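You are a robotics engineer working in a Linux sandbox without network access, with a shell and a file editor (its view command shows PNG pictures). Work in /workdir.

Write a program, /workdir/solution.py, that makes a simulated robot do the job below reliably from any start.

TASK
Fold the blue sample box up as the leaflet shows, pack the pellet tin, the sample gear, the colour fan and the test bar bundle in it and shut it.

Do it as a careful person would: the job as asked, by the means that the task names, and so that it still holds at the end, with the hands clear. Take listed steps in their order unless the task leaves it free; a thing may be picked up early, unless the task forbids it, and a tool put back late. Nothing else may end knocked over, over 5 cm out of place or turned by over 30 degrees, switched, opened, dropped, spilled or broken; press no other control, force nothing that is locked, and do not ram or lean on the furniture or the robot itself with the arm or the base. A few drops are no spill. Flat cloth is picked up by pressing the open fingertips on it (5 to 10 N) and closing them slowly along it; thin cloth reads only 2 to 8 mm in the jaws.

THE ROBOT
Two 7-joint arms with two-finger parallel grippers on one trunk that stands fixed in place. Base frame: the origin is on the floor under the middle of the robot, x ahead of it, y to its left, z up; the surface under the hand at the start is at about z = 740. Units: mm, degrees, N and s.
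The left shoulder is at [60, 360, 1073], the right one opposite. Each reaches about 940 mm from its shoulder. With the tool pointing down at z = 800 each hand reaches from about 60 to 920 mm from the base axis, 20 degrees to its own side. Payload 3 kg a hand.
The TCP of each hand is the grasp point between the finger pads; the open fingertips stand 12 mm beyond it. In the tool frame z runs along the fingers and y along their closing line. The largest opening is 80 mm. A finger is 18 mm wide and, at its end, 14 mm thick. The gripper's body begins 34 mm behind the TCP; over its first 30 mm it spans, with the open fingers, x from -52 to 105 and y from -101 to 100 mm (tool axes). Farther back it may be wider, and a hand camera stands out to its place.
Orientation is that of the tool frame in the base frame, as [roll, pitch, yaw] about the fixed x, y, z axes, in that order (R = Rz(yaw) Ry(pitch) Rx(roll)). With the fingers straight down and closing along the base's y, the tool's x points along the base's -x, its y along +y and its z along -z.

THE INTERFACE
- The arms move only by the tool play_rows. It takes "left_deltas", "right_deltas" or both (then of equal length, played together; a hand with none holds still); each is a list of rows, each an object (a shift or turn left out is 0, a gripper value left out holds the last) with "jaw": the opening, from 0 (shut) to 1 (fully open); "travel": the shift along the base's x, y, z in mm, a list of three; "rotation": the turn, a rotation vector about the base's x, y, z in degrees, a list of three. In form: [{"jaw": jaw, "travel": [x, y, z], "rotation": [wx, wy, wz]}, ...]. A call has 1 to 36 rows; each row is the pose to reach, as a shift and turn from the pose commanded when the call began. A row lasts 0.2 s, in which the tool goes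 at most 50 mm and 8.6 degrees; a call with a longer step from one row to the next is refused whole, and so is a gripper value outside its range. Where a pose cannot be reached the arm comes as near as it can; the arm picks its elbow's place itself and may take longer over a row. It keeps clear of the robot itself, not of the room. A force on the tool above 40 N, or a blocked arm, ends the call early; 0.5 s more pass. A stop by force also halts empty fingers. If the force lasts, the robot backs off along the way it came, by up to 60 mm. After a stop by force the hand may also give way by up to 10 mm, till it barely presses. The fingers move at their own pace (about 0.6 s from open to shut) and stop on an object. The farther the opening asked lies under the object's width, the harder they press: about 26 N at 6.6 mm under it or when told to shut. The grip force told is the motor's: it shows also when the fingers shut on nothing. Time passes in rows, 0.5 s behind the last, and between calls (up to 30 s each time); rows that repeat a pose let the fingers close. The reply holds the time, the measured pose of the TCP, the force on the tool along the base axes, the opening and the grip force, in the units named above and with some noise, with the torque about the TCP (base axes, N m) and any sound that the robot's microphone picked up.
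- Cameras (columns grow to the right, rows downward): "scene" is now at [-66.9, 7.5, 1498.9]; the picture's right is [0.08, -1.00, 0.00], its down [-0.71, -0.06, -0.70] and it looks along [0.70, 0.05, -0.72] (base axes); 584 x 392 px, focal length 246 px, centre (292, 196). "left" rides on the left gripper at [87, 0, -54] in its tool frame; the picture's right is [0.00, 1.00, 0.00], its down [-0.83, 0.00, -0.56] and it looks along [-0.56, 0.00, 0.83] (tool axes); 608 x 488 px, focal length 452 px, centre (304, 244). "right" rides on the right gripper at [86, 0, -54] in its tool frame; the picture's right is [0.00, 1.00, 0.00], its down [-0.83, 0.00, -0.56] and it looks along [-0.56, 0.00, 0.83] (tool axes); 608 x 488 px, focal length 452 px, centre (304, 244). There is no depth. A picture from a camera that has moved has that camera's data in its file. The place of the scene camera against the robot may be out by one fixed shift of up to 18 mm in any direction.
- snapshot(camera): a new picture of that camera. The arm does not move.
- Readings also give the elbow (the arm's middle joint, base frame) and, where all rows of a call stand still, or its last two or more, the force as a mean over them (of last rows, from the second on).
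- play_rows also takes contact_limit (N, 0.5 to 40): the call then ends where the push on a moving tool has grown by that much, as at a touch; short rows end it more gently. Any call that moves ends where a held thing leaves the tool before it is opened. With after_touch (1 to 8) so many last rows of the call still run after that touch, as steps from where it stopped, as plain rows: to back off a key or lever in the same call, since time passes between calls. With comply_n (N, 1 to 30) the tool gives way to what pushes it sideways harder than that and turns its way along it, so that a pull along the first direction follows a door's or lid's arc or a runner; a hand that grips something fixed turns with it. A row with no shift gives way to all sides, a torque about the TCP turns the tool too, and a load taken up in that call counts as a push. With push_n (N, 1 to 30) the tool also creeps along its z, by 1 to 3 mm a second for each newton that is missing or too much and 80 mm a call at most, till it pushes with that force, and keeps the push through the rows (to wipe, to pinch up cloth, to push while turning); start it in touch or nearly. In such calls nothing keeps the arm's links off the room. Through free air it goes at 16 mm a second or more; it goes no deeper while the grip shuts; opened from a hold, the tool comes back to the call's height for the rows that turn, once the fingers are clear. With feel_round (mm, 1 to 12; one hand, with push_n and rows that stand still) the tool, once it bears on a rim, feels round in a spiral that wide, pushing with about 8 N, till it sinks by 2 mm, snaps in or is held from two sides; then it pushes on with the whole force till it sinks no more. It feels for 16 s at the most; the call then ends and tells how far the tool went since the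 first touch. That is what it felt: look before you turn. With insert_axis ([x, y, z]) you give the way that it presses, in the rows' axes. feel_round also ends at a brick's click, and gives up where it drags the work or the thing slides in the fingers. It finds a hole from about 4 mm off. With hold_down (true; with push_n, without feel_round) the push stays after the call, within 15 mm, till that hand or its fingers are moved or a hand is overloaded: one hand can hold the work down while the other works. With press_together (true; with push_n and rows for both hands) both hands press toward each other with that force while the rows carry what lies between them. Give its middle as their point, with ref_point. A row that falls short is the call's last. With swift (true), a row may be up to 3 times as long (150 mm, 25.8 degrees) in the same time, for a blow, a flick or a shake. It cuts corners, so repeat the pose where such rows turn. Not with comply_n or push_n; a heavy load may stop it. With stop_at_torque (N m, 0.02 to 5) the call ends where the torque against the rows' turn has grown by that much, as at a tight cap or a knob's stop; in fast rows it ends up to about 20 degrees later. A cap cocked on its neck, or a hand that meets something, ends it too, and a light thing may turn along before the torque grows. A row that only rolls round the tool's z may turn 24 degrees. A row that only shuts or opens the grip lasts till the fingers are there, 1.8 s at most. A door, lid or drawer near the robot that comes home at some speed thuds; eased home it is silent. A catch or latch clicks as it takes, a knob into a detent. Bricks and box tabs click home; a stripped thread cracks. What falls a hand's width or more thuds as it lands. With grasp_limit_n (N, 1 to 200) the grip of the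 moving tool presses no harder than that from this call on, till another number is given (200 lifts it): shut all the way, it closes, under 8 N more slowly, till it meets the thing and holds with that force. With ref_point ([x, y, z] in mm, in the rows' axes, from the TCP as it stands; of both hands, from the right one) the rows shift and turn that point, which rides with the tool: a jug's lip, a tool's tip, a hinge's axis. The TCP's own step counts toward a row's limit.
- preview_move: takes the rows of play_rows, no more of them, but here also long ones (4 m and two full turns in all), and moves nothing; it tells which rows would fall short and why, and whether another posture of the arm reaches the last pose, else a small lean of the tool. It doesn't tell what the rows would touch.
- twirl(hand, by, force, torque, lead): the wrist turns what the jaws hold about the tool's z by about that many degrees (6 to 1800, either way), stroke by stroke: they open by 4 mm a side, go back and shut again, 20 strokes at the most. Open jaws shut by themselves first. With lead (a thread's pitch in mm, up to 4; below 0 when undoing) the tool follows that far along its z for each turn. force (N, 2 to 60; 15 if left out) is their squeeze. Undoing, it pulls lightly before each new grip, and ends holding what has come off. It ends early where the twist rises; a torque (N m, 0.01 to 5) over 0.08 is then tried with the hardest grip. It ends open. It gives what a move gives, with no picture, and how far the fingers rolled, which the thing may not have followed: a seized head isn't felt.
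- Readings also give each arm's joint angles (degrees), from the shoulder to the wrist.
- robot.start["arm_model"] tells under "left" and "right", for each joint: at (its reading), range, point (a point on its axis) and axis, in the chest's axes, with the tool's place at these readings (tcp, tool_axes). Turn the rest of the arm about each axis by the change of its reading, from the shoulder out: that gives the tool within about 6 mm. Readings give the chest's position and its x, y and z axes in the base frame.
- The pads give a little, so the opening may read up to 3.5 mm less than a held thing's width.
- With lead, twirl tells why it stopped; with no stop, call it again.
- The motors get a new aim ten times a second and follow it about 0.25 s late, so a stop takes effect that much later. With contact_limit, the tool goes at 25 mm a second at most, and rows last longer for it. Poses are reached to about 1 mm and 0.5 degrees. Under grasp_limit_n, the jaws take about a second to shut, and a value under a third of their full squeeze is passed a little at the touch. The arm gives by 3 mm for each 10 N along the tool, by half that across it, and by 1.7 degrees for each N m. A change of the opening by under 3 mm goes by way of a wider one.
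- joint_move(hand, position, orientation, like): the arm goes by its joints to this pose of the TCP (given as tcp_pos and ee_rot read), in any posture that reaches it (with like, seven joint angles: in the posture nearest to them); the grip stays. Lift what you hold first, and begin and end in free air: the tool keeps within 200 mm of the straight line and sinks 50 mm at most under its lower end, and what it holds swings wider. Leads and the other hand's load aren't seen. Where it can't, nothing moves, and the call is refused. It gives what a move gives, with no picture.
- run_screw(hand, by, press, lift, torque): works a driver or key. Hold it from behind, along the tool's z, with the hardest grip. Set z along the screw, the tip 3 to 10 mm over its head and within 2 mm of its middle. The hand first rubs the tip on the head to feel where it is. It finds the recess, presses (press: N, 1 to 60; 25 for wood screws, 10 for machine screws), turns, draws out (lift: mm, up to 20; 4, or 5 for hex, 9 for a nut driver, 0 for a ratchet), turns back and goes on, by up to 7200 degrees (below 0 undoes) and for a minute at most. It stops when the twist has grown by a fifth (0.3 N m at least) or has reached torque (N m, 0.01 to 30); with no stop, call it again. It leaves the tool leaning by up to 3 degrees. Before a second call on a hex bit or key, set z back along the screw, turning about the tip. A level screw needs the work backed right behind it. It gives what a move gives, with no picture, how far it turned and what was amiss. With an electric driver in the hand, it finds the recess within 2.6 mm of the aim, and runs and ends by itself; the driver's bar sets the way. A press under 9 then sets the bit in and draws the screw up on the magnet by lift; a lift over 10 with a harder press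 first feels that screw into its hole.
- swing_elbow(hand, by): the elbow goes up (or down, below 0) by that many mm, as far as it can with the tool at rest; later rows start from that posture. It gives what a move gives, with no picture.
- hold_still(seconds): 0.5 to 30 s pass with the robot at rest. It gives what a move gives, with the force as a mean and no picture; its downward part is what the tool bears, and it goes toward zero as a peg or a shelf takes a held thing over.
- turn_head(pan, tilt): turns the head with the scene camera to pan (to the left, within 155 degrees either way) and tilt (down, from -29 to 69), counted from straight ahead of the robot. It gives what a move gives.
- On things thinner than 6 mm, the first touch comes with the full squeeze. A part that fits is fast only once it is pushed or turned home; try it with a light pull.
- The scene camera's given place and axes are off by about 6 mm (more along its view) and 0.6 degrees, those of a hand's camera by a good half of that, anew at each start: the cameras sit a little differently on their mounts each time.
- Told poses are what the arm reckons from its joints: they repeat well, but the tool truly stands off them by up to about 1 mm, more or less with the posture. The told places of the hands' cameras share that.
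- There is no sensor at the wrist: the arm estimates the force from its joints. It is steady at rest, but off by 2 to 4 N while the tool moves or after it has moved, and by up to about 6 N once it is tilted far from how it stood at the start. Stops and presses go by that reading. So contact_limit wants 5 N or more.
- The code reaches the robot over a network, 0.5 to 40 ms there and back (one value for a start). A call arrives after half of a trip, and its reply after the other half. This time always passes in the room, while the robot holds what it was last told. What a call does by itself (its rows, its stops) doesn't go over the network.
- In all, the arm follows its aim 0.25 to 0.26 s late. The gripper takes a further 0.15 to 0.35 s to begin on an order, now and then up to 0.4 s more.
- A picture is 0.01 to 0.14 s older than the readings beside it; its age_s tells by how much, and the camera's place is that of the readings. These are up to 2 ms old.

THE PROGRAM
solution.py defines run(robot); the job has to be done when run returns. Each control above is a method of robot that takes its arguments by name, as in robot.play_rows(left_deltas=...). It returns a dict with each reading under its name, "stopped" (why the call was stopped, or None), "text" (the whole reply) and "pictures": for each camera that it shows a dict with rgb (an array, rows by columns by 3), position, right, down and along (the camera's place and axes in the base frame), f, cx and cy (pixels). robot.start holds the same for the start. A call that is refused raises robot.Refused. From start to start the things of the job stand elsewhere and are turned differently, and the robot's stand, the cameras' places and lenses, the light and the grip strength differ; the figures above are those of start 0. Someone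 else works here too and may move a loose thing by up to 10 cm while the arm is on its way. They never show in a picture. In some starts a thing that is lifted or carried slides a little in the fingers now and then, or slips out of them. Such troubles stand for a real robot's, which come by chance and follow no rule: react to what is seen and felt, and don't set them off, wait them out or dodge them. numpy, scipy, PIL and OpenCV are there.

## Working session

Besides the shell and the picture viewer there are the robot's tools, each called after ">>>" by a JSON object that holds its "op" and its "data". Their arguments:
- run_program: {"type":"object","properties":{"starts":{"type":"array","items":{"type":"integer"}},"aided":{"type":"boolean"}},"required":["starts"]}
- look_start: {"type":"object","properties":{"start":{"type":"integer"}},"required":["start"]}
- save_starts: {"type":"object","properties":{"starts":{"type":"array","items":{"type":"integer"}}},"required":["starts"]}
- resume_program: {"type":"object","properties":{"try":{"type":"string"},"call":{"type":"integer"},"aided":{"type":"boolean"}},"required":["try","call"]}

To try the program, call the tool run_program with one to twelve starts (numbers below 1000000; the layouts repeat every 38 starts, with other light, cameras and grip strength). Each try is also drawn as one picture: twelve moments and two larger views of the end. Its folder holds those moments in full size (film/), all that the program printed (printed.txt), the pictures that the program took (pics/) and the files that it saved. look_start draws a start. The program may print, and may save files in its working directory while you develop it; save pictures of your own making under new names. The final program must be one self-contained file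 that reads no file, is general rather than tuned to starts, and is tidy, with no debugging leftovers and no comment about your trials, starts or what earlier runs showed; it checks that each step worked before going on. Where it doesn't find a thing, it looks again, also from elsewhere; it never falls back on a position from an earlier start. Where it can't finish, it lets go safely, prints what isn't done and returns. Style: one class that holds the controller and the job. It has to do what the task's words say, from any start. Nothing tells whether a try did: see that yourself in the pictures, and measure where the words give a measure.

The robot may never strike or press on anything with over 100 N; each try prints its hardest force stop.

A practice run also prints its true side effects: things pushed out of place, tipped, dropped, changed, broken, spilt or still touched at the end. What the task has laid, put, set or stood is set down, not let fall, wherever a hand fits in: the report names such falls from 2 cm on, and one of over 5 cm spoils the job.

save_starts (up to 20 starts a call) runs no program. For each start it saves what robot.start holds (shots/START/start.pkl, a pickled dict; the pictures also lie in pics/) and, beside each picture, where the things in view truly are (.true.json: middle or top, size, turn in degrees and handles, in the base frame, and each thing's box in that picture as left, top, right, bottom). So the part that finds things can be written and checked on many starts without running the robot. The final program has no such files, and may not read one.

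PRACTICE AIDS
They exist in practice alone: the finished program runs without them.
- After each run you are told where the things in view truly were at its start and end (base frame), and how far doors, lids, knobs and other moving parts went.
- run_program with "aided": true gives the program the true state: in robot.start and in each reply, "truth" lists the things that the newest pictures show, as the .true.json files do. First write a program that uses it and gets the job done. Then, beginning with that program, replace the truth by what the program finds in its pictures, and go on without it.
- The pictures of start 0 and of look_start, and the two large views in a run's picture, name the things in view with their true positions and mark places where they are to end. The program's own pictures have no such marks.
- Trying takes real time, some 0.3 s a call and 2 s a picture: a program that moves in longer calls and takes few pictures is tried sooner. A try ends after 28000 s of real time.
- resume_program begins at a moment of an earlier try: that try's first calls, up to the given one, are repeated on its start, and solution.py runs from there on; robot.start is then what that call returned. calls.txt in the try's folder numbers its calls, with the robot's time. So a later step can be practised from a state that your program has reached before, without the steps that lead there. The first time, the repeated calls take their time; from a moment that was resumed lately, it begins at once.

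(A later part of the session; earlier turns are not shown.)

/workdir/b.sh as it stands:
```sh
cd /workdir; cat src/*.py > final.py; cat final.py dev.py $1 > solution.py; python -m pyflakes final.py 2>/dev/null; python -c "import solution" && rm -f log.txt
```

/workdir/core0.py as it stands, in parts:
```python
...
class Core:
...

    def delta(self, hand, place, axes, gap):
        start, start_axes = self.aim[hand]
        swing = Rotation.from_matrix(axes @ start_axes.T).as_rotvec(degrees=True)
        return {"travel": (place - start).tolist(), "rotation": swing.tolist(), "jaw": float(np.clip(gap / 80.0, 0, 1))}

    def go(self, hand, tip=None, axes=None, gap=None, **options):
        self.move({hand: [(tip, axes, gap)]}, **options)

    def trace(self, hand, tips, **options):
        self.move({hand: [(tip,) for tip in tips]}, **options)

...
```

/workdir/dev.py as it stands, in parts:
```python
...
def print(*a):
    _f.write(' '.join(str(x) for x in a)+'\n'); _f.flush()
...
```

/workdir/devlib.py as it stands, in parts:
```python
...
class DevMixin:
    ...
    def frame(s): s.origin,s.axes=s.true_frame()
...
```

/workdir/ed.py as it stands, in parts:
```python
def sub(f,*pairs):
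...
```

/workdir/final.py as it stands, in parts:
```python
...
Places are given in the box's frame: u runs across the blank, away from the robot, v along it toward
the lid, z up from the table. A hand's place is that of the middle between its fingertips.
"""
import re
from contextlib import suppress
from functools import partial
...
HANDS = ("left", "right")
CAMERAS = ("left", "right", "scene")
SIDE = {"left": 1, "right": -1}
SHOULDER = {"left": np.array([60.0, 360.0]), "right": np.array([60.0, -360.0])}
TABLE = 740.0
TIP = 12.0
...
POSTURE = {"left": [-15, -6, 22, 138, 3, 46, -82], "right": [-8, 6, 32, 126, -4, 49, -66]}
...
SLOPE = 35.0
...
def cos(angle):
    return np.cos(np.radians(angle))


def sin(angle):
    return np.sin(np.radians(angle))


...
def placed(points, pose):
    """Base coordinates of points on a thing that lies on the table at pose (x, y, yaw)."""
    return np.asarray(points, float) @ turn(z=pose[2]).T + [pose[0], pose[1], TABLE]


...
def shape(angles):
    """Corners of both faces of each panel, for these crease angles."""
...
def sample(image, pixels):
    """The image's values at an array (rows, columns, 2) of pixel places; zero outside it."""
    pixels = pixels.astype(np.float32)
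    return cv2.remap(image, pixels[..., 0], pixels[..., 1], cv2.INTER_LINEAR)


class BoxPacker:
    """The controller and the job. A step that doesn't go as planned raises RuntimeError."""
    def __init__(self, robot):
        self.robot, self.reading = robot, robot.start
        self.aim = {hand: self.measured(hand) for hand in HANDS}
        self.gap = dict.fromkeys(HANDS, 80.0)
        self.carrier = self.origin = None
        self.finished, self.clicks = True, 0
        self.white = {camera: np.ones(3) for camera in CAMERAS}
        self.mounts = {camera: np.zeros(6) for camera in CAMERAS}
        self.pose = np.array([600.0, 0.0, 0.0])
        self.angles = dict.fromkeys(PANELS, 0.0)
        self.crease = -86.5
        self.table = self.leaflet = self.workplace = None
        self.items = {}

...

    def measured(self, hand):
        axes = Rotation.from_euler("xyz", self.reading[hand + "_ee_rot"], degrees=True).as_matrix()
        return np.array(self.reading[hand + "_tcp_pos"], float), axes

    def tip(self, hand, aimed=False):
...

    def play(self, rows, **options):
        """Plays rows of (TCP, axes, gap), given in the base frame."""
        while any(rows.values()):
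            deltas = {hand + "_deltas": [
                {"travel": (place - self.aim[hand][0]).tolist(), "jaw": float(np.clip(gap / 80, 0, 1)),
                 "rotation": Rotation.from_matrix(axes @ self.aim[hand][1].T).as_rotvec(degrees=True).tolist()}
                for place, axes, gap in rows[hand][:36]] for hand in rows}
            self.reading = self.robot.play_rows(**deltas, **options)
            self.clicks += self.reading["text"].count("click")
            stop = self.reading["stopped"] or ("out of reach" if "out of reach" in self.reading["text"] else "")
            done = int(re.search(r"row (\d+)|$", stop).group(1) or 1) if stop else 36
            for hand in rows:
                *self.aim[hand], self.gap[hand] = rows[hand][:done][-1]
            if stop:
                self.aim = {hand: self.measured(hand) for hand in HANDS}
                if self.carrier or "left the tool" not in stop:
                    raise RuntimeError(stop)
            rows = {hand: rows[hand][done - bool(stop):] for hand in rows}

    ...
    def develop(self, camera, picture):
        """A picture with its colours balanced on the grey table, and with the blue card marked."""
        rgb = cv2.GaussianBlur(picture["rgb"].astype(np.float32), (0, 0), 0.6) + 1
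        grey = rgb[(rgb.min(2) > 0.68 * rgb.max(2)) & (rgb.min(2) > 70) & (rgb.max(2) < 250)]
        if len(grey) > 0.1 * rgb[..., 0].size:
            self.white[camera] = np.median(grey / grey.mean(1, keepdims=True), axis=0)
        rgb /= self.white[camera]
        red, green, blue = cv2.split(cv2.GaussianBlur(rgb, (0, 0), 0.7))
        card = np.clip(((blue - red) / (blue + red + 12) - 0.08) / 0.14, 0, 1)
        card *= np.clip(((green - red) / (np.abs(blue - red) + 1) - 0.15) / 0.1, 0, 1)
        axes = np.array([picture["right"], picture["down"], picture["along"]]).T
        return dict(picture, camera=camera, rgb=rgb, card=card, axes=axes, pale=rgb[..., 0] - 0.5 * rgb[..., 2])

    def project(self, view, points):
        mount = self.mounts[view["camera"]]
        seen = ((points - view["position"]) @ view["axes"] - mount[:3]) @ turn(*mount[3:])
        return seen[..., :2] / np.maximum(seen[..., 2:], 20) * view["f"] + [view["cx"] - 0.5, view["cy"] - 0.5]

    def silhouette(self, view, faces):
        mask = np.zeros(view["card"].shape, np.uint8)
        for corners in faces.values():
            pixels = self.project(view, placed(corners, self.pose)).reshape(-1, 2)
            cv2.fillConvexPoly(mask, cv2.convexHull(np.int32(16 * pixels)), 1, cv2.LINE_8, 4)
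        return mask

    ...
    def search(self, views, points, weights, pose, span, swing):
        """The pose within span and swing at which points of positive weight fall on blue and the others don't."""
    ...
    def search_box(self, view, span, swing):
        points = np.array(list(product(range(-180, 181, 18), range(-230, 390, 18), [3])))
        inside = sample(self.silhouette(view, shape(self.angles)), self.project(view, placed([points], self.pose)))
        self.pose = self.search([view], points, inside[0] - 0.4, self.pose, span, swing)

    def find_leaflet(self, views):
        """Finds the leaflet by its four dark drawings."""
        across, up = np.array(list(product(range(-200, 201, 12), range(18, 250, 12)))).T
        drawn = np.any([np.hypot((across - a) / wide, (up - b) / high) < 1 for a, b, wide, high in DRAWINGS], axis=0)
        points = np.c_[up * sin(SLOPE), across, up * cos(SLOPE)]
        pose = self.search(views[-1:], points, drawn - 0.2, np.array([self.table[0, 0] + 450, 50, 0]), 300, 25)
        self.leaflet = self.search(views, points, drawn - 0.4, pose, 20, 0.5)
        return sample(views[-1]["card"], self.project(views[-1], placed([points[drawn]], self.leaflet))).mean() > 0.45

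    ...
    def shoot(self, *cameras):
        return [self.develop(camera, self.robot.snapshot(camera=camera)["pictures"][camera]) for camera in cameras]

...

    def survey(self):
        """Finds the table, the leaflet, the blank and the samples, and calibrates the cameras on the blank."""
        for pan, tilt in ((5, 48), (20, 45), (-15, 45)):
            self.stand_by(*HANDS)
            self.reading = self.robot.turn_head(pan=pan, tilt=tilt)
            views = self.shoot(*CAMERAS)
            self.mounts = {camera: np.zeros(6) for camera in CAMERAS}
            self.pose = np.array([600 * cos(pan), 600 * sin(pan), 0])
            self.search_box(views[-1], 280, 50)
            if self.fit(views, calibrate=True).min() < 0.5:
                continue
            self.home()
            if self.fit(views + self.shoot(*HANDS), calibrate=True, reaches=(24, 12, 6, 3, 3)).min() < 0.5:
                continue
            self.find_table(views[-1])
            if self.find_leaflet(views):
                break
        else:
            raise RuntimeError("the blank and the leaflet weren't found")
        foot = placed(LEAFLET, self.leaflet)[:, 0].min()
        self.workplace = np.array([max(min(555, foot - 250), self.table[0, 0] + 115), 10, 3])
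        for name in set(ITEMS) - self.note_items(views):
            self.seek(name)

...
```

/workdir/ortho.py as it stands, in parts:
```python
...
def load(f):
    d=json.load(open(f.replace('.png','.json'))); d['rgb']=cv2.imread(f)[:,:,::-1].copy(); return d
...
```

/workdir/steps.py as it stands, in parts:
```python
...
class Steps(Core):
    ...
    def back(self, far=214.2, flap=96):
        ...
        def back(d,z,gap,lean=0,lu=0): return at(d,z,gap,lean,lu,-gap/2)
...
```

```bash
cd /workdir && cat src/h_fold.py src/i_job.py dev.py
```

```text
    # Folding

    def staged(self):
        return (np.abs(self.pose - self.workplace) < [12, 20, 3]).all() or max(self.angles.values()) > 15

    def stage(self):
        """Pushes the blank to the workplace, with a fingertip of each hand in a corner of its outline."""
        front, back = within(placed([(0, -160, 0), (0, 310, 0)], self.workplace), self.pose)[:, 0]
        slide = 0.6 * abs(within(placed((0, 0, 0), self.workplace), self.pose)[1])
        sides = {"right": 1 if front + 0.45 * back < slide / 2 else -1}
        sides["left"] = 1 if back + 0.45 * front + sides["right"] * slide < 0 else -1
        corners = {"left": np.array([97.5 * sides["left"], 311, 0]), "right": np.array([99 * sides["right"], -158, 0])}
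        leaning = [stance(0, -lean) for lean in (0, 8, 16, 24)]
        axes = {hand: min(leaning, key=partial(self.overreach, hand, corners[hand])) for hand in HANDS}
        self.hop({hand: (corners[hand] * [0.5, 0.85, 0] + 11 * UP, axes[hand], 0) for hand in HANDS})
        for hand in HANDS:
            corners[hand][2] = self.feel_table(hand, 3) + 1.2
        beside = {hand: corners[hand] + [4 * sides[hand], 4 * SIDE[hand], 0] for hand in HANDS}
        self.move({hand: [(self.tip(hand) + 6 * UP,), (beside[hand] + 8 * UP,)] for hand in HANDS}, speed=80)
        self.move({hand: [(beside[hand],), (corners[hand],)] for hand in HANDS}, speed=15)
        self.move({hand: [(within(placed(corners[hand], pose), self.pose), turn(z=pose[2] - self.pose[2]) @ axes[hand])
                          for pose in np.linspace(self.pose, self.workplace, 6)] for hand in HANDS}, speed=45)
        self.pose = self.workplace.copy()

    def fold(self, hand, name, yaw, along, aside, angle, seconds, holder):
        """Prises a flat panel up by its edge, bends it over to this angle and keeps it there to set the crease."""
        _, out, crease, outline = PANELS[name]
        out, width = np.array([*out, 0.0]), outline[-1][0]
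        hinge, table = crease * out + [0, along, 0], 0.0

        def at(inset, bent, lean, lift=0.0, push=0.0):
            axes, radius = stance(yaw, *lean * out[:2]), width - inset
            z = radius * sin(bent) + lift + np.interp(bent, [0, 90, 180], [table + 0.4, 1.5, 3])
            heave = min(bent / 4, 4) * (push > 0)
            force = UP * (heave * cos(bent) - push * sin(bent)) - out * (push * cos(bent) + heave * sin(bent))
            touch = hinge + out * (radius * cos(bent) + sin(bent)) + UP * z
            return touch - foremost(axes, -out) + self.give(hand, force), axes, 0

        flat = self.angles[name] < 6
        self.hold(*holder, other=at(11 if flat else -6, 0, 0, 7))
        if flat:
            table = self.feel_table(hand, 3)
            self.go(hand, at(11, 0, 0, 6), at(-6, 0, -1.5, 5), speed=50)
            self.go(hand, at(-4, 0, -1.5, 0.4), speed=12)
            hinge -= out * self.feel_edge(hand, at(0, 0, -1.5, 0.4), -out)
            self.go(hand, at(1, 0, -1.5, 0, 16), speed=12)
            self.go(hand, *[at(1.5, bent, -1.5, 0, 16) for bent in (8, 16, 22, 30)], speed=30)
        clear = at(-5, 25 * flat, 0, 3)
        hinge[1] += aside
        self.go(hand, clear, at(-5, 0, 0, 3), speed=60)
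        self.go(hand, at(-2, 0, 0, 2), at(1, 0, 0, 2, 12), at(2, 10, 6, 1, 11), at(4.5, 20, 12, 0, 6), speed=18)
        sweep = [bent for bent in (32, 45, 60, 75, 90, 105, 120, 132, 144, 156) if bent < angle - 3] + [angle]
        self.go(hand, *[at(np.interp(bent, [20, 45, 70], [6.5, 8.5, 9.5]), bent, min(25, 12 + bent / 7, 180 - bent))
                        for bent in sweep], speed=35)
        self.wait(seconds)
        rest = 0.55 * angle - 15
        self.go(hand, *[at(9, bent, 22) for bent in np.linspace(angle - 20, rest, 5)], at(9, rest, 22, 40), speed=80)
        self.angles[name] = rest + 15

    def fold_near_side(self):
        self.fold("right", "near side", 0, -10, -32, 162, 15, ("left", (38, 10, 3), stance(0, 25), 80, (-7, 0, -27)))

    def fold_far_side(self):
        self.fold("left", "far side", 0, 8, 34, 162, 15, ("right", (-40, -15, 3), stance(0, -20), 80, (7, 0, -27)))

    def fold_near_wing(self):
        self.fold("right", "near wing", 0, 232, -27, 164, 9, ("left", (50, 250, 3), stance(0, 27), 80, (-7, 0, -27)))

    def fold_far_wing(self):
        self.fold("left", "far wing", 0, 218, 32, 166, 9, ("right", (-45, 195, 3), stance(0, -20), 80, (7, 0, -27)))

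    def fold_flap(self):
        """Leaves the flap short of a right angle, so that it springs against the front wall and holds the lid."""
        self.fold("left", "flap", -90, 0, 0, 104, 8, ("right", (0, 188, 3), stance(90), 80, (0, 7, -25)))

    def fold_ears(self, end):
        """Bends the front (-1) or back (1) ears far inward, so that they come to rest square to the sides."""
        hand, axes = "left" if end > 0 else "right", stance(0, 0, 6 * end)

        def at(side, bent, lift=0.0):
            along, push = np.array([[-side * sin(bent), end * cos(bent), 0], [-side * cos(bent), -end * sin(bent), 0]])
            touch = [side * 94, end * 83.3, 33 + lift] + 45 * along - 1.5 * push
            return touch - foremost(axes, push) * [1, 1, 0], axes, 0

        holder = ("right", (0, -172, 3), stance(90, 0, -12)) if end > 0 else ("left", (0, 215, 3), stance())
        self.hold(*holder, 80, (0, 0, -16), other=at(end, -50, 50))
        for side in (end, -end):
            self.hop({hand: at(side, -50)})
            self.go(hand, *[at(side, bent) for bent in np.linspace(-15, 157 + end, 11)], speed=70)
            self.wait(8)
            self.go(hand, *[at(side, bent) for bent in (120, 90, 60)], at(side, 60, 45), speed=120)
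            self.angles[f"{'far' if side > 0 else 'near'} {'back' if end > 0 else 'front'} ear"] = 92

    def locked(self):
        return self.angles["front wall"] >= ENOUGH["front wall"] and self.clicks > 0

    def outer(self, v, z, lean=0.0, gap=0.0):
        """A waypoint that puts the outside of the leading finger this far behind the front wall's crease."""
        axes = stance(0, 0, -lean)
        return np.array([50, self.crease + v, z]) - axes[:, 1] * (14 + gap / 2), axes, gap

    def hold_floor(self, other):
        self.hold("left", (-20, 46, 3), stance(-15, 12, 26), 0, (0, -2, -20), other)

    def rolled(self):
        return sum(self.angles[name] for name in ROLLED)

    def raise_front(self):
        """Prises the front wall up by its edge, then presses on that edge to bend the crease along its top."""
        outer = self.outer
        self.hold_floor(outer(-116, 7))
        table = self.feel_table("right", 0) + 0.3
        self.go("right", outer(-116, table + 0.6), speed=12, dwell=1)
        if self.rolled() < 10:
            self.crease += self.feel_edge("right", outer(-108.5, table + 0.3), np.array([0, 1, 0]))
        self.go("right", outer(-104.5, table), speed=12)
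        self.go("right", *[outer((bent / 25 - 104.5) * cos(bent), (104.5 - bent / 25) * sin(bent) + table, 0.6 * bent)
                           for bent in (4, 8, 15, 22, 30, 40, 50)], speed=50)
        curl = [(-35, 88, 38), (-18, 86, 43), (4, 81, 46), (18, 78, 36)]
        for lead in ([(-51, 86, 33)], [(-67, 98, 38), (-54, 82, 38)]):
            self.go("right", *starmap(outer, lead + curl), speed=40, dwell=5)
            self.go("right", *starmap(outer, [(5, 98, 36), (-50, 110, 36), (-85, 110, 36)]), speed=120)

    def lock_front(self):
        """Rolls the inner wall over the ears, pinches it flat and pushes its tabs home with the palm."""
        def inner(v, z, lean, gap, tilt=0.0):
            axes = stance(0, tilt, -lean)
            return np.array([50, self.crease + v, z]) + axes[:, 1] * gap / 2, axes, gap

        outer = self.outer
        self.hold_floor(outer(-105, 60, 36))
        self.go("right", outer(-85, 45, 36), speed=120)
        self.go("right", *starmap(outer, [(-58, 49, 35, 0), (-38, 60, 35, 20), (-18, 65, 35, 44), (-2, 66, 33, 48),
                                          (10, 65, 32, 48), (26, 65, 34, 39)]), speed=30)
        self.go("right", *starmap(inner, [(-1.5, 38, 30, 42), (-1.5, 38, 20, 44), (-1.5, 37, 12, 42), (-2, 34, 3, 38),
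                                          (-2, 22, 0, 36, 3), (-2.5, 14, -2, 30, 3), (-2.5, 14, -2, 26, 3)]),
                speed=12, dwell=1)
        self.go("left", (self.tip("left") + 3.5 * UP,), speed=25)
        for _ in range(5):
            self.go("right", *[(*inner(-2, 14 + lean / 5, lean, 9, 3)[:2], 0) for lean in (1, 4, 7)], dwell=2)
            self.go("right", *[(*inner(-1.5, z, 0, 9, 3)[:2], 0) for z in (14, 8)], speed=12, dwell=1)
            gap = self.reading["right_gripper_width"] + 4
            self.go("right", inner(-2.5, 14, -2, gap, 3), speed=25, dwell=2)
            if gap < 15:
                self.go("right", inner(-2.5, -3, 0, gap, 3), speed=12, dwell=2)
            if self.clicks:
                break
        self.go("right", inner(-8.6, 18, 0, 24, 5), speed=25, dwell=3)
        self.go("right", inner(-8.6, 80, 0, 24, 5))
        self.angles.update(zip(ROLLED + ("far side", "near side"), LOCKED + (92, 92)))

    def raise_back(self):
        """Swings the lid up by its flap to set the back wall's crease, and lets it back for the packing."""
        def at(raised, gap, pull=0.0, depth=22.0):
            axes = stance(0, 0, 22 - 0.77 * raised)
            flap = np.array([35, 86.5 + (214.2 + pull) * cos(raised), 1.5 + (214.2 + pull) * sin(raised)])
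            return flap - depth * axes[:, 2], axes, gap

        start = self.lid_elevation()
        self.hold("right", (-91.5, -15, 52), stance(0, -15), 80, (0, 0, -22), other=at(start, 44, 0, 60))
        self.go("left", at(start, 44), speed=60)
        self.go("left", at(start, 0), dwell=3)
        self.go("left", *[at(raised, 0, 2) for raised in np.linspace(start, 90, 13)[1:]], speed=80)
        self.go("left", at(94, 0, 1), speed=40)
        self.wait(10)
        self.go("left", *[at(raised, 0, 1) for raised in np.linspace(85, 40, 7)], speed=80)
        self.go("left", at(40, 40), dwell=3)
        self.go("left", at(40, 40, 0, 80))
        self.angles["back wall"] = 38

    # Shutting

    def lid_elevation(self):
        """The angle of the lid's front edge over the table, seen from the foot of the back wall."""
        _, v, z = shape(self.angles)["lid"][:, 1].mean(0)
        return np.degrees(np.arctan2(z - 1.5, v - 86.5))

    def is_shut(self):
        return self.angles["back wall"] + self.angles["lid"] > 174

    def tip_lid(self):
        """Pushes the open lid over the top from behind and opens the fingers across its crease."""
        def under(radius, raised, lean):
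            axes = stance(-90, 0, lean)
            return [0, 86.5 + radius * cos(raised), 2 + radius * sin(raised)] - foremost(axes, [0, -1, 0]), axes, 0

        def behind(shut, up, yaw, lean, gap=0.0):
            axes = stance(yaw, 0, lean)
            touch = [0, 86.5 - up * sin(shut) + 1.5 * cos(shut), 52.7 + up * cos(shut) + 1.5 * sin(shut)]
            return touch - foremost(axes, [0, -cos(shut), -sin(shut)], gap) * [0, 1, 1], axes, gap

        low = np.clip(self.lid_elevation() - 15, 18, 75)
        self.hold("right", (0, -85, 51), stance(90, 0, -35), 80, (0, 4, -18))
        self.go("left", under(310, max(low, 45), 30), under(290, low, 42))
        self.go("left", *[under(185, raised, 46) for raised in np.linspace(low, 88, 6)],
                behind(10, 115, -90, 50), speed=80)
        self.go("left", *[behind(20, 96, yaw, 52) for yaw in (-90, -60, -30, 0)], behind(20, 98, 0, 54, 80), speed=40)

    def shut(self):
        """Closes the lid with the left fingers astride its crease while the right ones guide the flap in."""
        def astride(shut, v=90.0, lift=0.0):
            axes = stance(0, 0, 90 - shut + np.degrees(np.arcsin((12.7 * sin(shut) + 1.5) / 80)))
            return np.array([0, v, 40 + lift]) - 40 * axes[:, 1], axes, 80

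        def before(v, z):
            axes = stance(90, 0, -35)
            return [0, v, z] - foremost(axes, [0, 1, 0]), axes, 80

        def on_flap(shut, bent, down=33.0):
            return before(88.5 - 163 * sin(shut) - down * sin(shut + bent) + 1.5 * cos(shut + bent),
                          52.7 + 163 * cos(shut) + down * cos(shut + bent) + 1.5 * sin(shut + bent))

        loose = min(40, self.angles["flap"] - 15)
        if self.angles["back wall"] + self.angles["lid"] < 115:
            self.tip_lid()
        else:
            self.go("left", astride(45, 190, 90))
        if self.angles["lid"] > 20:
            self.go("left", astride(45, 145), astride(45, 135, -11), astride(45, 96, -9), speed=30)
        self.go("left", astride(45, 92), speed=30)
        self.hop({"right": before(-150, 46)}, 70)
        self.go("left", *map(astride, (55, 64, 72)), speed=15)
        self.go("right", before(-84, 46), speed=25)
        self.go("right", before(-92, 46), before(-118, 50), before(-118, 112 - 0.65 * loose),
                on_flap(72, loose, 36), speed=40)
        self.go("right", *[on_flap(72, bent) for bent in np.linspace(loose, 100, 5)[1:]], speed=15)
        self.move({"left": [astride(79)], "right": [on_flap(76, 98, 30)]}, speed=15)
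        self.go("left", astride(84), speed=15)
        self.go("right", ([0, -125, 75],), speed=60)
        for shut in (88, 91, 94):
            self.go("left", astride(shut), speed=15)
        self.wait(15)
        self.go("left", astride(94, 93, 6), astride(94, 98, 20), astride(94, 104, 50), speed=20)
        self.angles.update({"back wall": 88, "lid": 93, "flap": 86})
        self.wait(5)

    # The job

    def steps(self):
        """Each step's name, its action, the creases that it changes and the test of its success."""
        def creasing(name, action, *creases, flexed=()):
            return name, action, creases + flexed, lambda: self.finished and all(
                self.angles[crease] >= ENOUGH[crease] for crease in creases)

        return [
            ("moving the blank", self.stage, (), self.staged),
            creasing("folding the near side", self.fold_near_side, "near side",
                     flexed=("near front ear", "near back ear")),
            creasing("folding the far side", self.fold_far_side, "far side", flexed=("far front ear", "far back ear")),
            creasing("folding the front ears", partial(self.fold_ears, -1), "far front ear", "near front ear"),
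            creasing("folding the back ears", partial(self.fold_ears, 1), "far back ear", "near back ear"),
            ("raising the front wall", self.raise_front, ("front wall",), lambda: self.rolled() > 38),
            ("locking the front wall", self.lock_front, ("front wall",), self.locked),
            creasing("folding the near wing", self.fold_near_wing, "near wing"),
            creasing("folding the far wing", self.fold_far_wing, "far wing"),
            creasing("folding the flap", self.fold_flap, "flap"),
            creasing("folding the back wall", self.raise_back, "back wall"),
            *[(f"packing the {name}", partial(self.pack, name), (), partial(self.packed, name)) for name in ITEMS],
            ("packing what is missing", self.repack, (), lambda: all(map(self.inside, ITEMS))),
            ("shutting the lid", self.shut, ("lid",), self.is_shut),
        ]

    def attempt(self, action):
        """Runs an action; if it is cut short, frees the hands so that it can be tried again."""
        try:
            action()
            self.finished = True
        except (RuntimeError, self.robot.Refused) as trouble:
            print("Interrupted:", trouble)
            self.finished = False
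            for hand in HANDS:
                with suppress(RuntimeError):
                    self.unload(hand)

    def unload(self, hand):
        """Opens a hand that grips something; a sample goes back to where it was taken from first."""
        width = self.reading[hand + "_gripper_width"]
        gripping = width > self.gap[hand] + 1 and abs(self.reading[hand + "_gripper_force"]) > 4
        if hand == self.carrier:
            self.carrier, (name, tip, axes) = None, self.origin
            if width < 6:
                self.items[name][:2] = self.measured(hand)[0][:2]
            else:
                with suppress(RuntimeError):
                    self.hop({hand: (tip + 25 * UP, axes, 0)}, 240)
                    self.go(hand, (tip,), contact_limit=10)
        if gripping:
            self.let_go(hand)

    def work(self):
        steps = self.steps()
        try:
            self.survey()
            while steps:
                name, action, creases, done = steps[0]
                for _ in range(5):
                    if done():
                        break
                    if not name.startswith("packing"):
                        self.make_room()
                    self.attempt(action)
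                    self.look(*creases)
                if not done():
                    raise RuntimeError(f"{name} didn't work")
                steps.pop(0)
            print("The box is folded, packed and shut.")
        except (RuntimeError, self.robot.Refused) as trouble:
            print(f"Stopped: {trouble}. Not done: {', '.join(step[0] for step in steps)}.")
        self.attempt(partial(self.stand_by, *HANDS))


def run(robot):
    BoxPacker(robot).work()


import time, traceback, pickle, glob, builtins
np.set_printoptions(precision=1,suppress=True,linewidth=200)
_f=open('log.txt','w')
def print(*a):
    _f.write(' '.join(str(x) for x in a)+'\n'); _f.flush()
SH={'left side':'NS','right side':'FS','left front ear':'NFE','right front ear':'FFE','left back ear':'NBE','right back ear':'FBE','front wall':'FW','wall top':'WT','inner wall':'IW','back wall':'BW','lid':'LID','lid flap':'FL','left lid wing':'NW','right lid wing':'FWi'}
MY={k:k.replace('left','near').replace('right','far').replace('lid ','') for k in SH}
PIV={'left side':(-91.5,0),'right side':(91.5,0),'front wall':(0,-86.5),'back wall':(0,86.5)}
def f1(v): return ','.join(f'{x:.1f}' for x in v)
def f0(v): return ','.join(f'{x:.0f}' for x in v)
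HB=np.array([(-9,9,-62,62,0,46)]+BODY,float)
HP=np.concatenate([np.stack(np.meshgrid(*[np.linspace(b[2*i],b[2*i+1],int((b[2*i+1]-b[2*i])/20)+2) for i in range(3)]),-1).reshape(-1,3) for b in HB])
def handgap(a,b):
    if np.linalg.norm(a[0]-b[0])>350: return 99
    W=a[0]+(HP*[1,1,-1]+[0,0,12])@a[1].T
    P=((W-b[0])@b[1]-[0,0,12])*[1,1,-1]
    return np.linalg.norm(np.maximum(np.maximum(HB[None,:,0::2]-P[:,None],P[:,None]-HB[None,:,1::2]),0),axis=2).min()
class Spy:
    def __init__(s,robot,d): s.r=robot; s.d=d; s.start=robot.start; s.Refused=robot.Refused; s.n=0
    def __getattr__(s,name):
        def call(**k):
            r=getattr(s.r,name)(**k); s.n+=1; d=s.d
            if 'truth' in r:
                d._now={t['name'].replace('blue sample box ',''):t for t in r['truth']}; d._K.update(d._now)
            if name=='snapshot': d._pics[k['camera']]=r['pictures'][k['camera']]
            if name=='joint_move': print('   joint_move',k['hand'],d.reading[k['hand']+'_joint angles'],r[k['hand']+'_joint angles'])
            for l in r['text'].split('\n'):
                if not l.startswith(('t:','left_','right_','chest','head','left joints','right joints','stops so')) and name!='snapshot': print('  >',s.n,l[:170])
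            return r
        return call
class Dev(BoxPacker):
    def __init__(s,robot):
        s._K={};s._now={};s._pics={};s._old={};s._kept=[];s._nl=0
        super().__init__(Spy(robot,s))
    def play(s,rows,**k):
        n=max([len(r) for r in rows.values()]+[0])
        g=[handgap(*[rows[h][i] if h in rows else s.aim[h] for h in HANDS]) for i in range(n-1,-1,-3)]
        if g and min(g)<8: print('  !!handgap',round(min(g)))
        return super().play(rows,**k)
    def tpose(s):
        T=s._now
        if 'blue sample box' not in T: return None
        b=T['blue sample box']; A=[(0,0)];B=[b['centre'][:2]]
        for k,p in PIV.items():
            if k in T: A.append(p);B.append(T[k]['pivot'][:2])
        a=np.radians(b['yaw']);ev=np.array([-np.sin(a),np.cos(a)])
        for k in('lid','lid flap','inner wall','wall top'):
            if k in T:
                for w in('pivot','centre'): B.append(T[k][w][:2]);A.append((0,(np.array(B[-1])-B[0])@ev))
        if len(A)<3: return np.r_[B[0],b['yaw']]
        A=np.array(A,float);B=np.array(B);a0=A-A.mean(0);b0=B-B.mean(0)
        yaw=np.degrees(np.arctan2((a0[:,0]*b0[:,1]-a0[:,1]*b0[:,0]).sum(),(a0*b0).sum()))
        return np.r_[B.mean(0)-turn(z=yaw)[:2,:2]@A.mean(0),yaw]
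    def off(s):
        p=s.tpose()
        if p is None: return ''
        t=s._now['blue sample box']['tilt']
        return 'box '+f1([*within([*p[:2],0],s.pose)[:2],p[2]-s.pose[2]])+(f' tilt{t}' if t>1 else '')
    def move(s,ways,*a,**k):
        if not ways: return
        try: return super().move(ways,*a,**k)
        finally:
            ch=[]
            for n,v in SH.items():
                if n in s._now and abs(s._now[n]['now']-s._old.get(n,0))>1.5: s._old[n]=s._now[n]['now']; ch.append(f"{v}={s._old[n]:.0f}")
            print(f"    {s.robot.n} {s.reading['t']:.0f}s",*[f"{h[0]}[{f1(s.tip(h))}]F[{f0(s.reading[h+'_force']@turn(z=s.pose[2]))}]g{s.reading[h+'_gripper_width']:.0f}" for h in ways],s.off(),*ch)
    def wait(s,t):
        super().wait(t); print('    held',f0(s.reading['left_force']),f0(s.reading['right_force']),*[f"{v}={s._now[n]['now']:.0f}" for n,v in SH.items() if n in s._now and abs(s._now[n]['now'])>2])
    def feel_table(s,*a):
        r=super().feel_table(*a); print('  table',round(r,1)); return r
    def feel_edge(s,*a):
        r=super().feel_edge(*a); print('  edge',round(r,1),s.off()); return r
    def state(s): return pickle.dumps({k:v for k,v in s.__dict__.items() if k not in('robot','reading') and k[0]!='_'})
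    def shoot(s,*cams):
        s._pics={}; st=s.state(); r=super().shoot(*cams)
        pickle.dump(dict(pics=s._pics,truth=dict(s._K),tpose=s.tpose(),state=st,changed=s.__dict__.get('_changed'),by=traceback.extract_stack()[-2].name),open(f'shot{s.robot.n:03d}.pkl','wb')); return r
    def look(s,*changed):
        s._changed=changed; t=time.process_time()
        try: return super().look(*changed)
        finally:
            print(f"LOOK {s.robot.n} {s.reading['t']:.0f}s",*changed,f1(s.pose),s.off(),f'q{s._q:.2f}',*[f"{v}={s.angles[MY[n]]:.0f}"+(f"/{s._K[n]['now']:.0f}" if n in s._K else '') for n,v in SH.items() if abs(s.angles[MY[n]])>1.5 or abs(s._K.get(n,{}).get('now',0))>1.5])
            s._kept.append((s.robot.n,s.reading['t'],np.r_[s.reading['left_tcp_pos'],s.reading['right_tcp_pos']],s.state())); pickle.dump(s._kept,open('state2.pkl','wb'))
    def fit(s,*a,**k):
        r=super().fit(*a,**k); s._q=r.min(); return r
    def survey(s):
        if s.reading['t']>1:
            P=np.r_[s.reading['left_tcp_pos'],s.reading['right_tcp_pos']]
            for f in sorted(glob.glob('/workdir/runs/*/state2.pkl'))[::-1]:
                for n,t,p,st in pickle.load(open(f,'rb'))[::-1]:
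                    if abs(t-s.reading['t'])<1.5 and np.abs(p-P).max()<1.0:
                        s.__dict__.update(pickle.loads(st)); s.robot.n=n-3; print('state from',f,t); return s.look()
            raise RuntimeError('no state')
        super().survey(); print('SURVEY',f1(s.pose),s.off(),f'q{s._q:.2f}','table',f0(s.table.ravel()),'leaflet',f0(s.leaflet),'work',f0(s.workplace),*[n[-4:]+f'({f0(p)})' for n,p in s.items.items()],*[f1(m) for m in s.mounts.values()])
    def item(s,tag,n): print(tag,s.robot.n,n,f0(s.spot(n)[:2]) if n in s.items else None,'true',f0(within(s._K[n]['centre'],s.pose)) if n in s._K else '')
    def pick(s,n):
        r=super().pick(n); s.item(f"PICK {r[0]} g{s.reading[r[0]+'_gripper_width']:.1f} lean{np.degrees(np.arccos(min(1,-r[1][2,2]))):.0f}",n); return r
    def carry(s,h,n,*a):
        try: return super().carry(h,n,*a)
        finally: s.item('PUT',n)
def run(robot):
    try: Dev(robot).work()
    except Exception: print(traceback.format_exc()[-900:])
```

View /workdir/runs/079_start37/pics/000_scene.png

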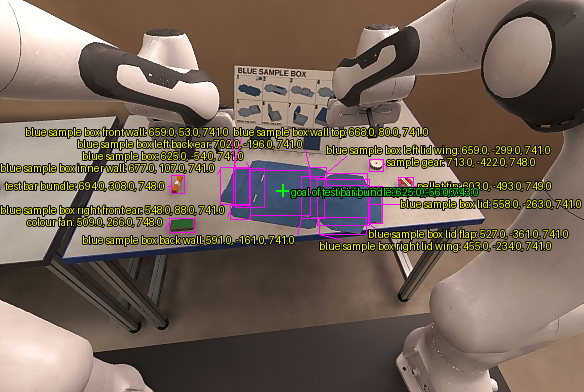

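>>> {"op": "save_starts", "data": {"starts": [37,75,113]}}

```text
shots/37: start.pkl, pics/000_scene.true.json, pics/000_right.true.json, pics/000_left.true.json
shots/75: start.pkl, pics/000_scene.true.json, pics/000_right.true.json, pics/000_left.true.json
shots/113: start.pkl, pics/000_scene.true.json, pics/000_right.true.json, pics/000_left.true.json
```

```bash
cd /workdir && ls shots | tr '\n' ' '; python -c "
import pickle,numpy as np
np.set_printoptions(precision=2,suppress=True,linewidth=200)
s=pickle.load(open('shots/0/start.pkl','rb'))
m=s['arm_model']
for h in m:
    print(h)
    v=m[h]
    if isinstance(v,dict):
        for k in v:
            if isinstance(v[k],list) and isinstance(v[k][0],dict):
                for j in v[k]: print('  ',j)
            else: print(k,v[k])
print({k:(v if k!='rgb' else v.shape) for k,v in s['pictures']['left'].items()})
"; grep -n "self.reading\|self.robot" src/*.py
```

```text
0 1 10 11 113 12 13 14 15 16 17 18 19 2 3 37 4 5 6 7 75 8 9 left
at [6.9, -4.99, 4.39, 129.16, 0.46, 55.82, 11.05]
range [[-164.0, 164.0], [-99.0, 99.0], [-164.0, 164.0], [6.0, 174.0], [-164.0, 164.0], [-33.0, 179.0], [-209.0, 119.0]]
point [[60.0, 360.0, 0.0], [60.0, 360.0, 0.0], [32.7, 363.3, 314.8], [113.3, 347.2, 322.0], [470.5, 277.0, 174.4], [470.5, 277.0, 174.4], [556.9, 260.2, 67.4]]
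axis [[0.0, 0.0, -1.0], [0.1201, 0.9928, 0.0], [0.0863, -0.0104, -0.9962], [0.1955, 0.9807, 0.0067], [-0.812, 0.158, 0.5619], [0.1911, 0.9816, 0.0], [0.0, 0.0, 1.0]]
slides [False, False, False, False, False, False, False]
tcp [556.9, 260.2, -32.6]
tool_axes [[-1.0, -0.0006, 0.0], [-0.0006, 1.0, 0.0], [0.0, 0.0, -1.0]]
right
at [11.86, 6.83, 5.9, 115.86, -0.83, 57.37, 18.13]
range [[-164.0, 164.0], [-99.0, 99.0], [-164.0, 164.0], [6.0, 174.0], [-164.0, 164.0], [-33.0, 179.0], [-209.0, 119.0]]
point [[60.0, -360.0, 0.0], [60.0, -360.0, 0.0], [96.8, -352.3, 313.8], [174.8, -327.2, 304.0], [524.6, -213.7, 166.2], [524.6, -213.7, 166.2], [608.2, -186.3, 59.2]]
axis [[0.0, 0.0, 1.0], [-0.2056, 0.9786, 0.0], [0.1164, 0.0245, 0.9929], [-0.3043, 0.9525, 0.0122], [0.8, 0.2625, -0.5396], [-0.3118, 0.9502, 0.0], [-0.0004, -0.0002, -1.0]]
slides [False, False, False, False, False, False, False]
tcp [608.2, -186.3, -40.8]
tool_axes [[-1.0, -0.0006, 0.0004], [-0.0006, 1.0, -0.0002], [-0.0004, -0.0002, -1.0]]
{'position': array([ 470.8,  261. , 1094.4]), 'right': array([-0.,  1.,  0.]), 'down': array([0.83, 0.  , 0.56]), 'along': array([ 0.56,  0.  , -0.83]), 'f': 451.7, 'cx': 304.0, 'cy': 244.0, 'age_s': 0.096, 'rgb': (488, 608, 3)}
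src/b_motion.py:5:        self.robot, self.reading = robot, robot.start
src/b_motion.py:21:        axes = Rotation.from_euler("xyz", self.reading[hand + "_ee_rot"], degrees=True).as_matrix()
src/b_motion.py:22:        return np.array(self.reading[hand + "_tcp_pos"], float), axes
src/b_motion.py:38:            self.reading = self.robot.play_rows(**deltas, **options)
src/b_motion.py:39:            self.clicks += self.reading["text"].count("click")
src/b_motion.py:40:            stop = self.reading["stopped"] or ("out of reach" if "out of reach" in self.reading["text"] else "")
src/b_motion.py:73:        self.reading = self.robot.hold_still(seconds=seconds)
src/b_motion.py:101:            if abs(self.reading[hand + "_joint angles"][2] - POSTURE[hand][2]) > 14:
src/b_motion.py:102:                with suppress(self.robot.Refused):
src/b_motion.py:103:                    self.reading = self.robot.joint_move(hand=hand, position=self.reading[hand + "_tcp_pos"],
src/b_motion.py:104:                                                         orientation=self.reading[hand + "_ee_rot"], like=POSTURE[hand])
src/b_motion.py:125:        unloaded, first = self.reading[hand + "_force"][2], -0.7 * force[2]
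src/b_motion.py:127:        sunk, pressed = spot[2] - self.tip(hand)[2], self.reading[hand + "_force"][2] - unloaded
src/f_look.py:4:        return [self.develop(camera, self.robot.snapshot(camera=camera)["pictures"][camera]) for camera in cameras]
src/f_look.py:23:            self.reading = self.robot.turn_head(pan=pan, tilt=tilt)
src/g_items.py:92:        if not -7 < self.reading[hand + "_gripper_width"] - ITEMS[name][1] < 9:
src/g_items.py:100:        self.go(hand, (tip, None, min(80, self.reading[hand + "_gripper_width"] + 11)), dwell=2)
src/g_items.py:126:        if self.reading[hand + "_gripper_width"] < 0.6 * width:
src/h_fold.py:142:            gap = self.reading["right_gripper_width"] + 4
src/i_job.py:32:        except (RuntimeError, self.robot.Refused) as trouble:
src/i_job.py:41:        width = self.reading[hand + "_gripper_width"]
src/i_job.py:42:        gripping = width > self.gap[hand] + 1 and abs(self.reading[hand + "_gripper_force"]) > 4
src/i_job.py:71:        except (RuntimeError, self.robot.Refused) as trouble:
```

```bash
cd /workdir && cp -r src src_077 && cat ed.py && python - <<'EOF'
from ed import sub
sub('a', '''the lid, z up from the table. A hand's place is that of the middle between its fingertips.
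''', '''the lid, z up from the table. A hand's place is that of the middle between its fingertips.
The steps are written for a lid that lies to the robot's left; for one that lies to its right, all readings,
pictures and moves are mirrored, and each hand plays the other's part.
''', '''SIDE = {"left": 1, "right": -1}
''', '''SIDE = {"left": 1, "right": -1}
OPPOSITE = {"left": "right", "right": "left", "scene": "scene"}
''')
sub('b', '''        self.robot, self.reading = robot, robot.start
''', '''        self.robot, self.reading = robot, robot.start
        self.lid_side = 1
''', '''    def measured(self, hand):
        axes = Rotation.from_euler("xyz", self.reading[hand + "_ee_rot"], degrees=True).as_matrix()
        return np.array(self.reading[hand + "_tcp_pos"], float), axes
''', '''    def real(self, name):
        """The hand or camera that plays this part."""
        return name if self.lid_side > 0 else OPPOSITE[name]

    def mirror(self, vector, turning=False):
        """Converts a place or a turn from the robot's base frame to the job's, or back."""
        return np.array(vector, float) * ([self.lid_side, 1, self.lid_side] if turning else [1, self.lid_side, 1])

    def read(self, hand, quantity):
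        return self.reading[f"{self.real(hand)}_{quantity}"]

    def measured(self, hand):
        angles = self.mirror(self.read(hand, "ee_rot"), turning=True)
        return self.mirror(self.read(hand, "tcp_pos")), Rotation.from_euler("xyz", angles, degrees=True).as_matrix()
''', '''    def play(self, rows, **options):
        """Plays rows of (TCP, axes, gap), given in the base frame."""
        while any(rows.values()):
            deltas = {hand + "_deltas": [
                {"travel": (place - self.aim[hand][0]).tolist(), "jaw": float(np.clip(gap / 80, 0, 1)),
                 "rotation": Rotation.from_matrix(axes @ self.aim[hand][1].T).as_rotvec(degrees=True).tolist()}
                for place, axes, gap in rows[hand][:36]] for hand in rows}
''', '''    def delta(self, hand, place, axes, gap):
        swing = Rotation.from_matrix(axes @ self.aim[hand][1].T).as_rotvec(degrees=True)
        return {"travel": self.mirror(place - self.aim[hand][0]).tolist(),
                "rotation": self.mirror(swing, turning=True).tolist(), "jaw": float(np.clip(gap / 80, 0, 1))}

    def play(self, rows, **options):
        """Plays rows of (TCP, axes, gap), given in the base frame."""
        while any(rows.values()):
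            deltas = {self.real(hand) + "_deltas": [self.delta(hand, *row) for row in rows[hand][:36]] for hand in rows}
''', '''            if abs(self.reading[hand + "_joint angles"][2] - POSTURE[hand][2]) > 14:
                with suppress(self.robot.Refused):
                    self.reading = self.robot.joint_move(hand=hand, position=self.reading[hand + "_tcp_pos"],
                                                         orientation=self.reading[hand + "_ee_rot"], like=POSTURE[hand])
''', '''            if abs(self.read(hand, "joint angles")[2] - POSTURE[hand][2]) > 14:
                with suppress(self.robot.Refused):
                    self.reading = self.robot.joint_move(hand=self.real(hand), position=self.read(hand, "tcp_pos"),
                                                         orientation=self.read(hand, "ee_rot"), like=POSTURE[hand])
''', '''self.reading[hand + "_force"][2], -0.7''', '''self.read(hand, "force")[2], -0.7''',
'''self.reading[hand + "_force"][2] - unloaded''', '''self.read(hand, "force")[2] - unloaded''')
sub('d', '''        rgb = cv2.GaussianBlur(picture["rgb"].astype(np.float32), (0, 0), 0.6) + 1
''', '''        rgb = cv2.GaussianBlur(picture["rgb"][:, ::self.lid_side].astype(np.float32), (0, 0), 0.6) + 1
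''', '''        axes = np.array([picture["right"], picture["down"], picture["along"]]).T
        return dict(picture, camera=camera, rgb=rgb, card=card, axes=axes, pale=rgb[..., 0] - 0.5 * rgb[..., 2])
''', '''        axes = self.mirror([picture["right"], picture["down"], picture["along"]]).T * [self.lid_side, 1, 1]
        return dict(picture, camera=camera, rgb=rgb, card=card, pale=rgb[..., 0] - 0.5 * rgb[..., 2], axes=axes,
                    position=self.mirror(picture["position"]), cx=self.lid_side * picture["cx"] % rgb.shape[1])
''')
sub('e', '''        points = np.c_[up * sin(SLOPE), across, up * cos(SLOPE)]
        pose = self.search(views[-1:], points, drawn - 0.2, np.array([self.table[0, 0] + 450, 50, 0]), 300, 25)
''', '''        points = self.mirror(np.c_[up * sin(SLOPE), across, up * cos(SLOPE)])
        pose = self.search(views[-1:], points, drawn - 0.2, self.mirror([self.table[0, 0] + 450, 50, 0]), 300, 25)
''')
sub('f', '''        return [self.develop(camera, self.robot.snapshot(camera=camera)["pictures"][camera]) for camera in cameras]
''', '''        pictures = [self.robot.snapshot(camera=camera)["pictures"][camera] for camera in map(self.real, cameras)]
        return list(map(self.develop, cameras, pictures))
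''', '''    def survey(self):
''', '''    def face(self, pan, tilt):
        """Turns the head and finds the blank roughly; mirrors the job if the lid lies to the other side."""
        self.reading = self.robot.turn_head(pan=pan * self.lid_side, tilt=tilt)
        self.pose = np.array([600 * cos(pan), 600 * sin(pan), 0])
        self.search_box(self.shoot("scene")[0], 280, 180)
        if cos(self.pose[2]) < 0:
            self.lid_side = -self.lid_side
            self.pose = self.pose * [1, -1, -1] + [0, 0, 180 * np.sign(self.pose[2])]
            self.aim = {hand: self.measured(hand) for hand in HANDS}
            self.reading = self.robot.turn_head(pan=pan * self.lid_side, tilt=tilt)

    def survey(self):
''', '''            self.reading = self.robot.turn_head(pan=pan, tilt=tilt)
            views = self.shoot(*CAMERAS)
            self.mounts = {camera: np.zeros(6) for camera in CAMERAS}
            self.pose = np.array([600 * cos(pan), 600 * sin(pan), 0])
            self.search_box(views[-1], 280, 50)
''', '''            self.mounts = {camera: np.zeros(6) for camera in CAMERAS}
            self.face(pan, tilt)
            views = self.shoot(*CAMERAS)
''')
import re,glob
for f in glob.glob('src/*.py'):
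    s=open(f).read()
    s=re.sub(r'self\.reading\[hand \+ "_(\w+)"\]', r'self.read(hand, "\1")', s)
    s=s.replace('self.reading["right_gripper_width"]','self.read("right", "gripper_width")')
    open(f,'w').write(s)
EOF
./b.sh; cp final.py solution.py; grep -n "self.reading\[" final.py; awk 'length>120' final.py; ls runs | tail -30 | tr '\n' ' '; ls runs/078_*37* runs/078_*37*/pics | head -40
```

```text
def sub(f,*pairs):
    f='/workdir/'+(f if '.' in f else __import__('glob').glob('/workdir/src/'+f+'_*.py')[0][9:])
    s=open(f).read()
    for a,b in zip(pairs[::2],pairs[1::2]):
        if isinstance(a,tuple):
            i=s.index(a[0]); j=s.index(a[1],i) if a[1] else len(s); s=s[:i]+b+s[j:]
        else:
            assert a in s,(f,a); s=s.replace(a,b)
    open(f,'w').write(s)
161:        return self.reading[f"{self.real(hand)}_{quantity}"]
184:            self.clicks += self.reading["text"].count("click")
185:            stop = self.reading["stopped"] or ("out of reach" if "out of reach" in self.reading["text"] else "")
075_start95 076_start78 076_start81 076_start82 076_start85 076_start87 076_start88 076_start89 076_start91 076_start92 076_start95 077_start20 077_start21 077_start22 077_start23 077_start24 077_start25 077_start26 077_start27 078_start28 078_start29 078_start30 078_start31 078_start32 078_start33 078_start34 078_start35 078_start36 078_start37 079_start37 runs/078_start37:
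calls.txt
film
film.png
pics
printed.txt
solution.py

runs/078_start37/pics:
000_left.json
000_left.png
000_right.json
000_right.png
000_scene.json
000_scene.png
003_left.json
003_left.png
004_right.json
004_right.png
005_scene.json
005_scene.png
008_left.json
008_left.png
009_right.json
009_right.png
010_scene.json
010_scene.png
013_left.json
013_left.png
014_right.json
014_right.png
015_scene.json
015_scene.png
```

```bash
cd /workdir && cat > t16.py <<'EOF'
import glob,json,time,sys,pickle,numpy as np
from PIL import Image
from multiprocessing import Pool
import final as F
np.set_printoptions(precision=0,suppress=True)
class R: start=pickle.load(open('shots/0/start.pkl','rb'))
def load(p):
    d=json.load(open(p[:-4]+'.json')); d={k:np.array(v) if isinstance(v,list) else v for k,v in d.items()}
    d['rgb']=np.array(Image.open(p).convert('RGB')); return d
def one(p):
    b=F.BoxPacker(R); v=b.develop('scene',load(p)); out=[]
    pts=np.array(list(F.product(range(-180,181,18),range(-230,390,18),[3])))
    for yaw,sw in((0,180),(0,90),(180,90)):
        b.pose=np.array([598,52,yaw]); t=time.time()
        w=F.sample(b.silhouette(v,F.shape(b.angles)),b.project(v,F.placed([pts],b.pose)))[0]-.4
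        b.search_box(v,280,sw)
        out.append(f"{b.pose} {(F.sample(v['card'],b.project(v,F.placed([pts],b.pose)))@w)[0]:.0f} {time.time()-t:.0f}s")
    return p.split('/')[1],*out
if __name__=='__main__':
    seen={}
    for p in sorted(glob.glob('runs/0[67]*/pics/005_scene.png')): seen[int(p.split('/')[1].split('start')[1].split('_')[0])%38]=p
    print(json.load(open(p[:-4]+'.json')))
    for r in Pool(4).map(one,[seen[k] for k in sorted(seen)]): print(*r)
EOF
python t16.py
```

```text
{'position': [-69.7, 8.3, 1495.0], 'right': [0.0876, -0.9962, 0.0], 'down': [-0.7411, -0.0652, -0.6682], 'along': [0.6656, 0.0585, -0.744], 'f': 293.0, 'cx': 292.0, 'cy': 196.0, 'age_s': 0.099}
075_start76 [614.  33.  16.] 248 14s [614.  33.  16.] 248 7s [577. 171. 197.] 236 8s
075_start77 [602. -43.  -8.] 250 14s [602. -43.  -8.] 250 8s [623.  97. 172.] 235 7s
076_start78 [ 635. -117.   22.] 232 13s [ 649. -113.   23.] 233 7s [577.  17. 205.] 225 7s
075_start79 [680. -76.   5.] 236 14s [680. -76.   5.] 236 7s [672.  62. 182.] 227 7s
075_start80 [ 561. -125.    5.] 244 13s [ 561. -125.    5.] 244 6s [534.  13. 187.] 232 7s
076_start81 [693.  50.  13.] 240 15s [693.  50.  13.] 240 7s [660. 184. 192.] 229 6s
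076_start82 [563. -69.   3.] 247 12s [563. -69.   3.] 247 6s [555.  71. 182.] 237 6s
075_start83 [633. -78.   1.] 244 13s [633. -76.   1.] 244 6s [629.  60. 181.] 236 7s
075_start84 [742. -67.  28.] 244 13s [742. -67.  28.] 244 8s [678.  56. 207.] 235 8s
076_start85 [711. -84.  25.] 243 14s [711. -84.  25.] 243 8s [650.  44. 207.] 234 7s
075_start86 [582.  97. -14.] 244 14s [582.  97. -14.] 244 8s [610. 229. 166.] 233 8s
076_start87 [600.   5.  31.] 246 12s [600.   5.  32.] 245 8s [522. 124. 211.] 232 7s
076_start88 [567.  11.   7.] 250 14s [567.  11.   7.] 250 8s [551. 153. 188.] 233 8s
076_start89 [625.  21.  31.] 248 15s [625.  21.  32.] 248 9s [553. 138. 210.] 235 8s
075_start90 [577.  34.  17.] 249 15s [577.  34.  17.] 249 7s [538. 163. 196.] 233 7s
076_start91 [633.  34.  10.] 241 14s [633.  34.  10.] 241 6s [610. 169. 188.] 233 7s
076_start92 [522. 167.  -5.] 240 13s [522. 167.  -6.] 240 5s [532. 303. 173.] 231 7s
075_start93 [715.  31. -12.] 247 9s [715.  31. -12.] 247 8s [742. 165. 166.] 234 6s
075_start94 [703.  97.  13.] 237 11s [703.  95.  14.] 236 8s [676. 233. 190.] 228 5s
076_start95 [495. -22.  30.] 245 13s [495. -22.  30.] 245 9s [423.  97. 209.] 235 8s
077_start20 [542. -43.  23.] 241 12s [542. -43.  23.] 242 7s [477.  81. 204.] 235 7s
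077_start21 [559. -74.  28.] 238 16s [559. -76.  28.] 238 8s [491.  42. 207.] 233 7s
077_start22 [676. -41.  19.] 246 13s [676. -41.  19.] 246 6s [614.  97. 201.] 237 8s
077_start23 [594. 130.   7.] 231 13s [594. 130.   7.] 231 7s [561. 264. 190.] 229 8s
077_start24 [456.  91.  13.] 246 15s [456.  91.  14.] 246 7s [423. 221. 193.] 234 7s
077_start25 [516. -55. -31.] 243 14s [516. -55. -31.] 243 7s [604.  62. 147.] 230 6s
077_start26 [645.  -6. -28.] 238 14s [645.  -6. -28.] 238 7s [719. 110. 152.] 226 7s
077_start27 [ 711. -109.   -3.] 249 13s [ 711. -109.   -3.] 249 7s [720.  31. 177.] 235 7s
078_start28 [530. -28.  -4.] 243 14s [530. -28.  -4.] 243 7s [540. 114. 175.] 230 7s
078_start29 [668. 122.  -5.] 247 14s [668. 122.  -5.] 247 7s [676. 260. 174.] 235 7s
078_start30 [582. -80.  -9.] 236 12s [582. -80.  -9.] 236 7s [602.  54. 170.] 230 7s
078_start31 [676. -26.  32.] 243 14s [676. -26.  32.] 243 7s [586.  89. 213.] 235 6s
078_start32 [ 625. -142.   14.] 247 14s [ 625. -142.   15.] 247 7s [596.  -8. 192.] 235 7s
078_start33 [650.   7. -10.] 234 13s [650.   7. -10.] 234 7s [678. 141. 168.] 225 7s
078_start34 [520. -28.  -9.] 240 14s [520. -28.  -9.] 240 8s [546. 108. 168.] 228 6s
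078_start35 [549. -41.  -3.] 238 15s [549. -41.  -3.] 238 6s [561.  95. 174.] 228 5s
078_start36 [612.  97.  10.] 241 11s [612.  97.  10.] 241 2s [584. 233. 189.] 225 2s
078_start37 [621. -49. 164.] 240 4s [ 584. -185.  -18.] 231 2s [633. -55. 161.] 242 2s
```

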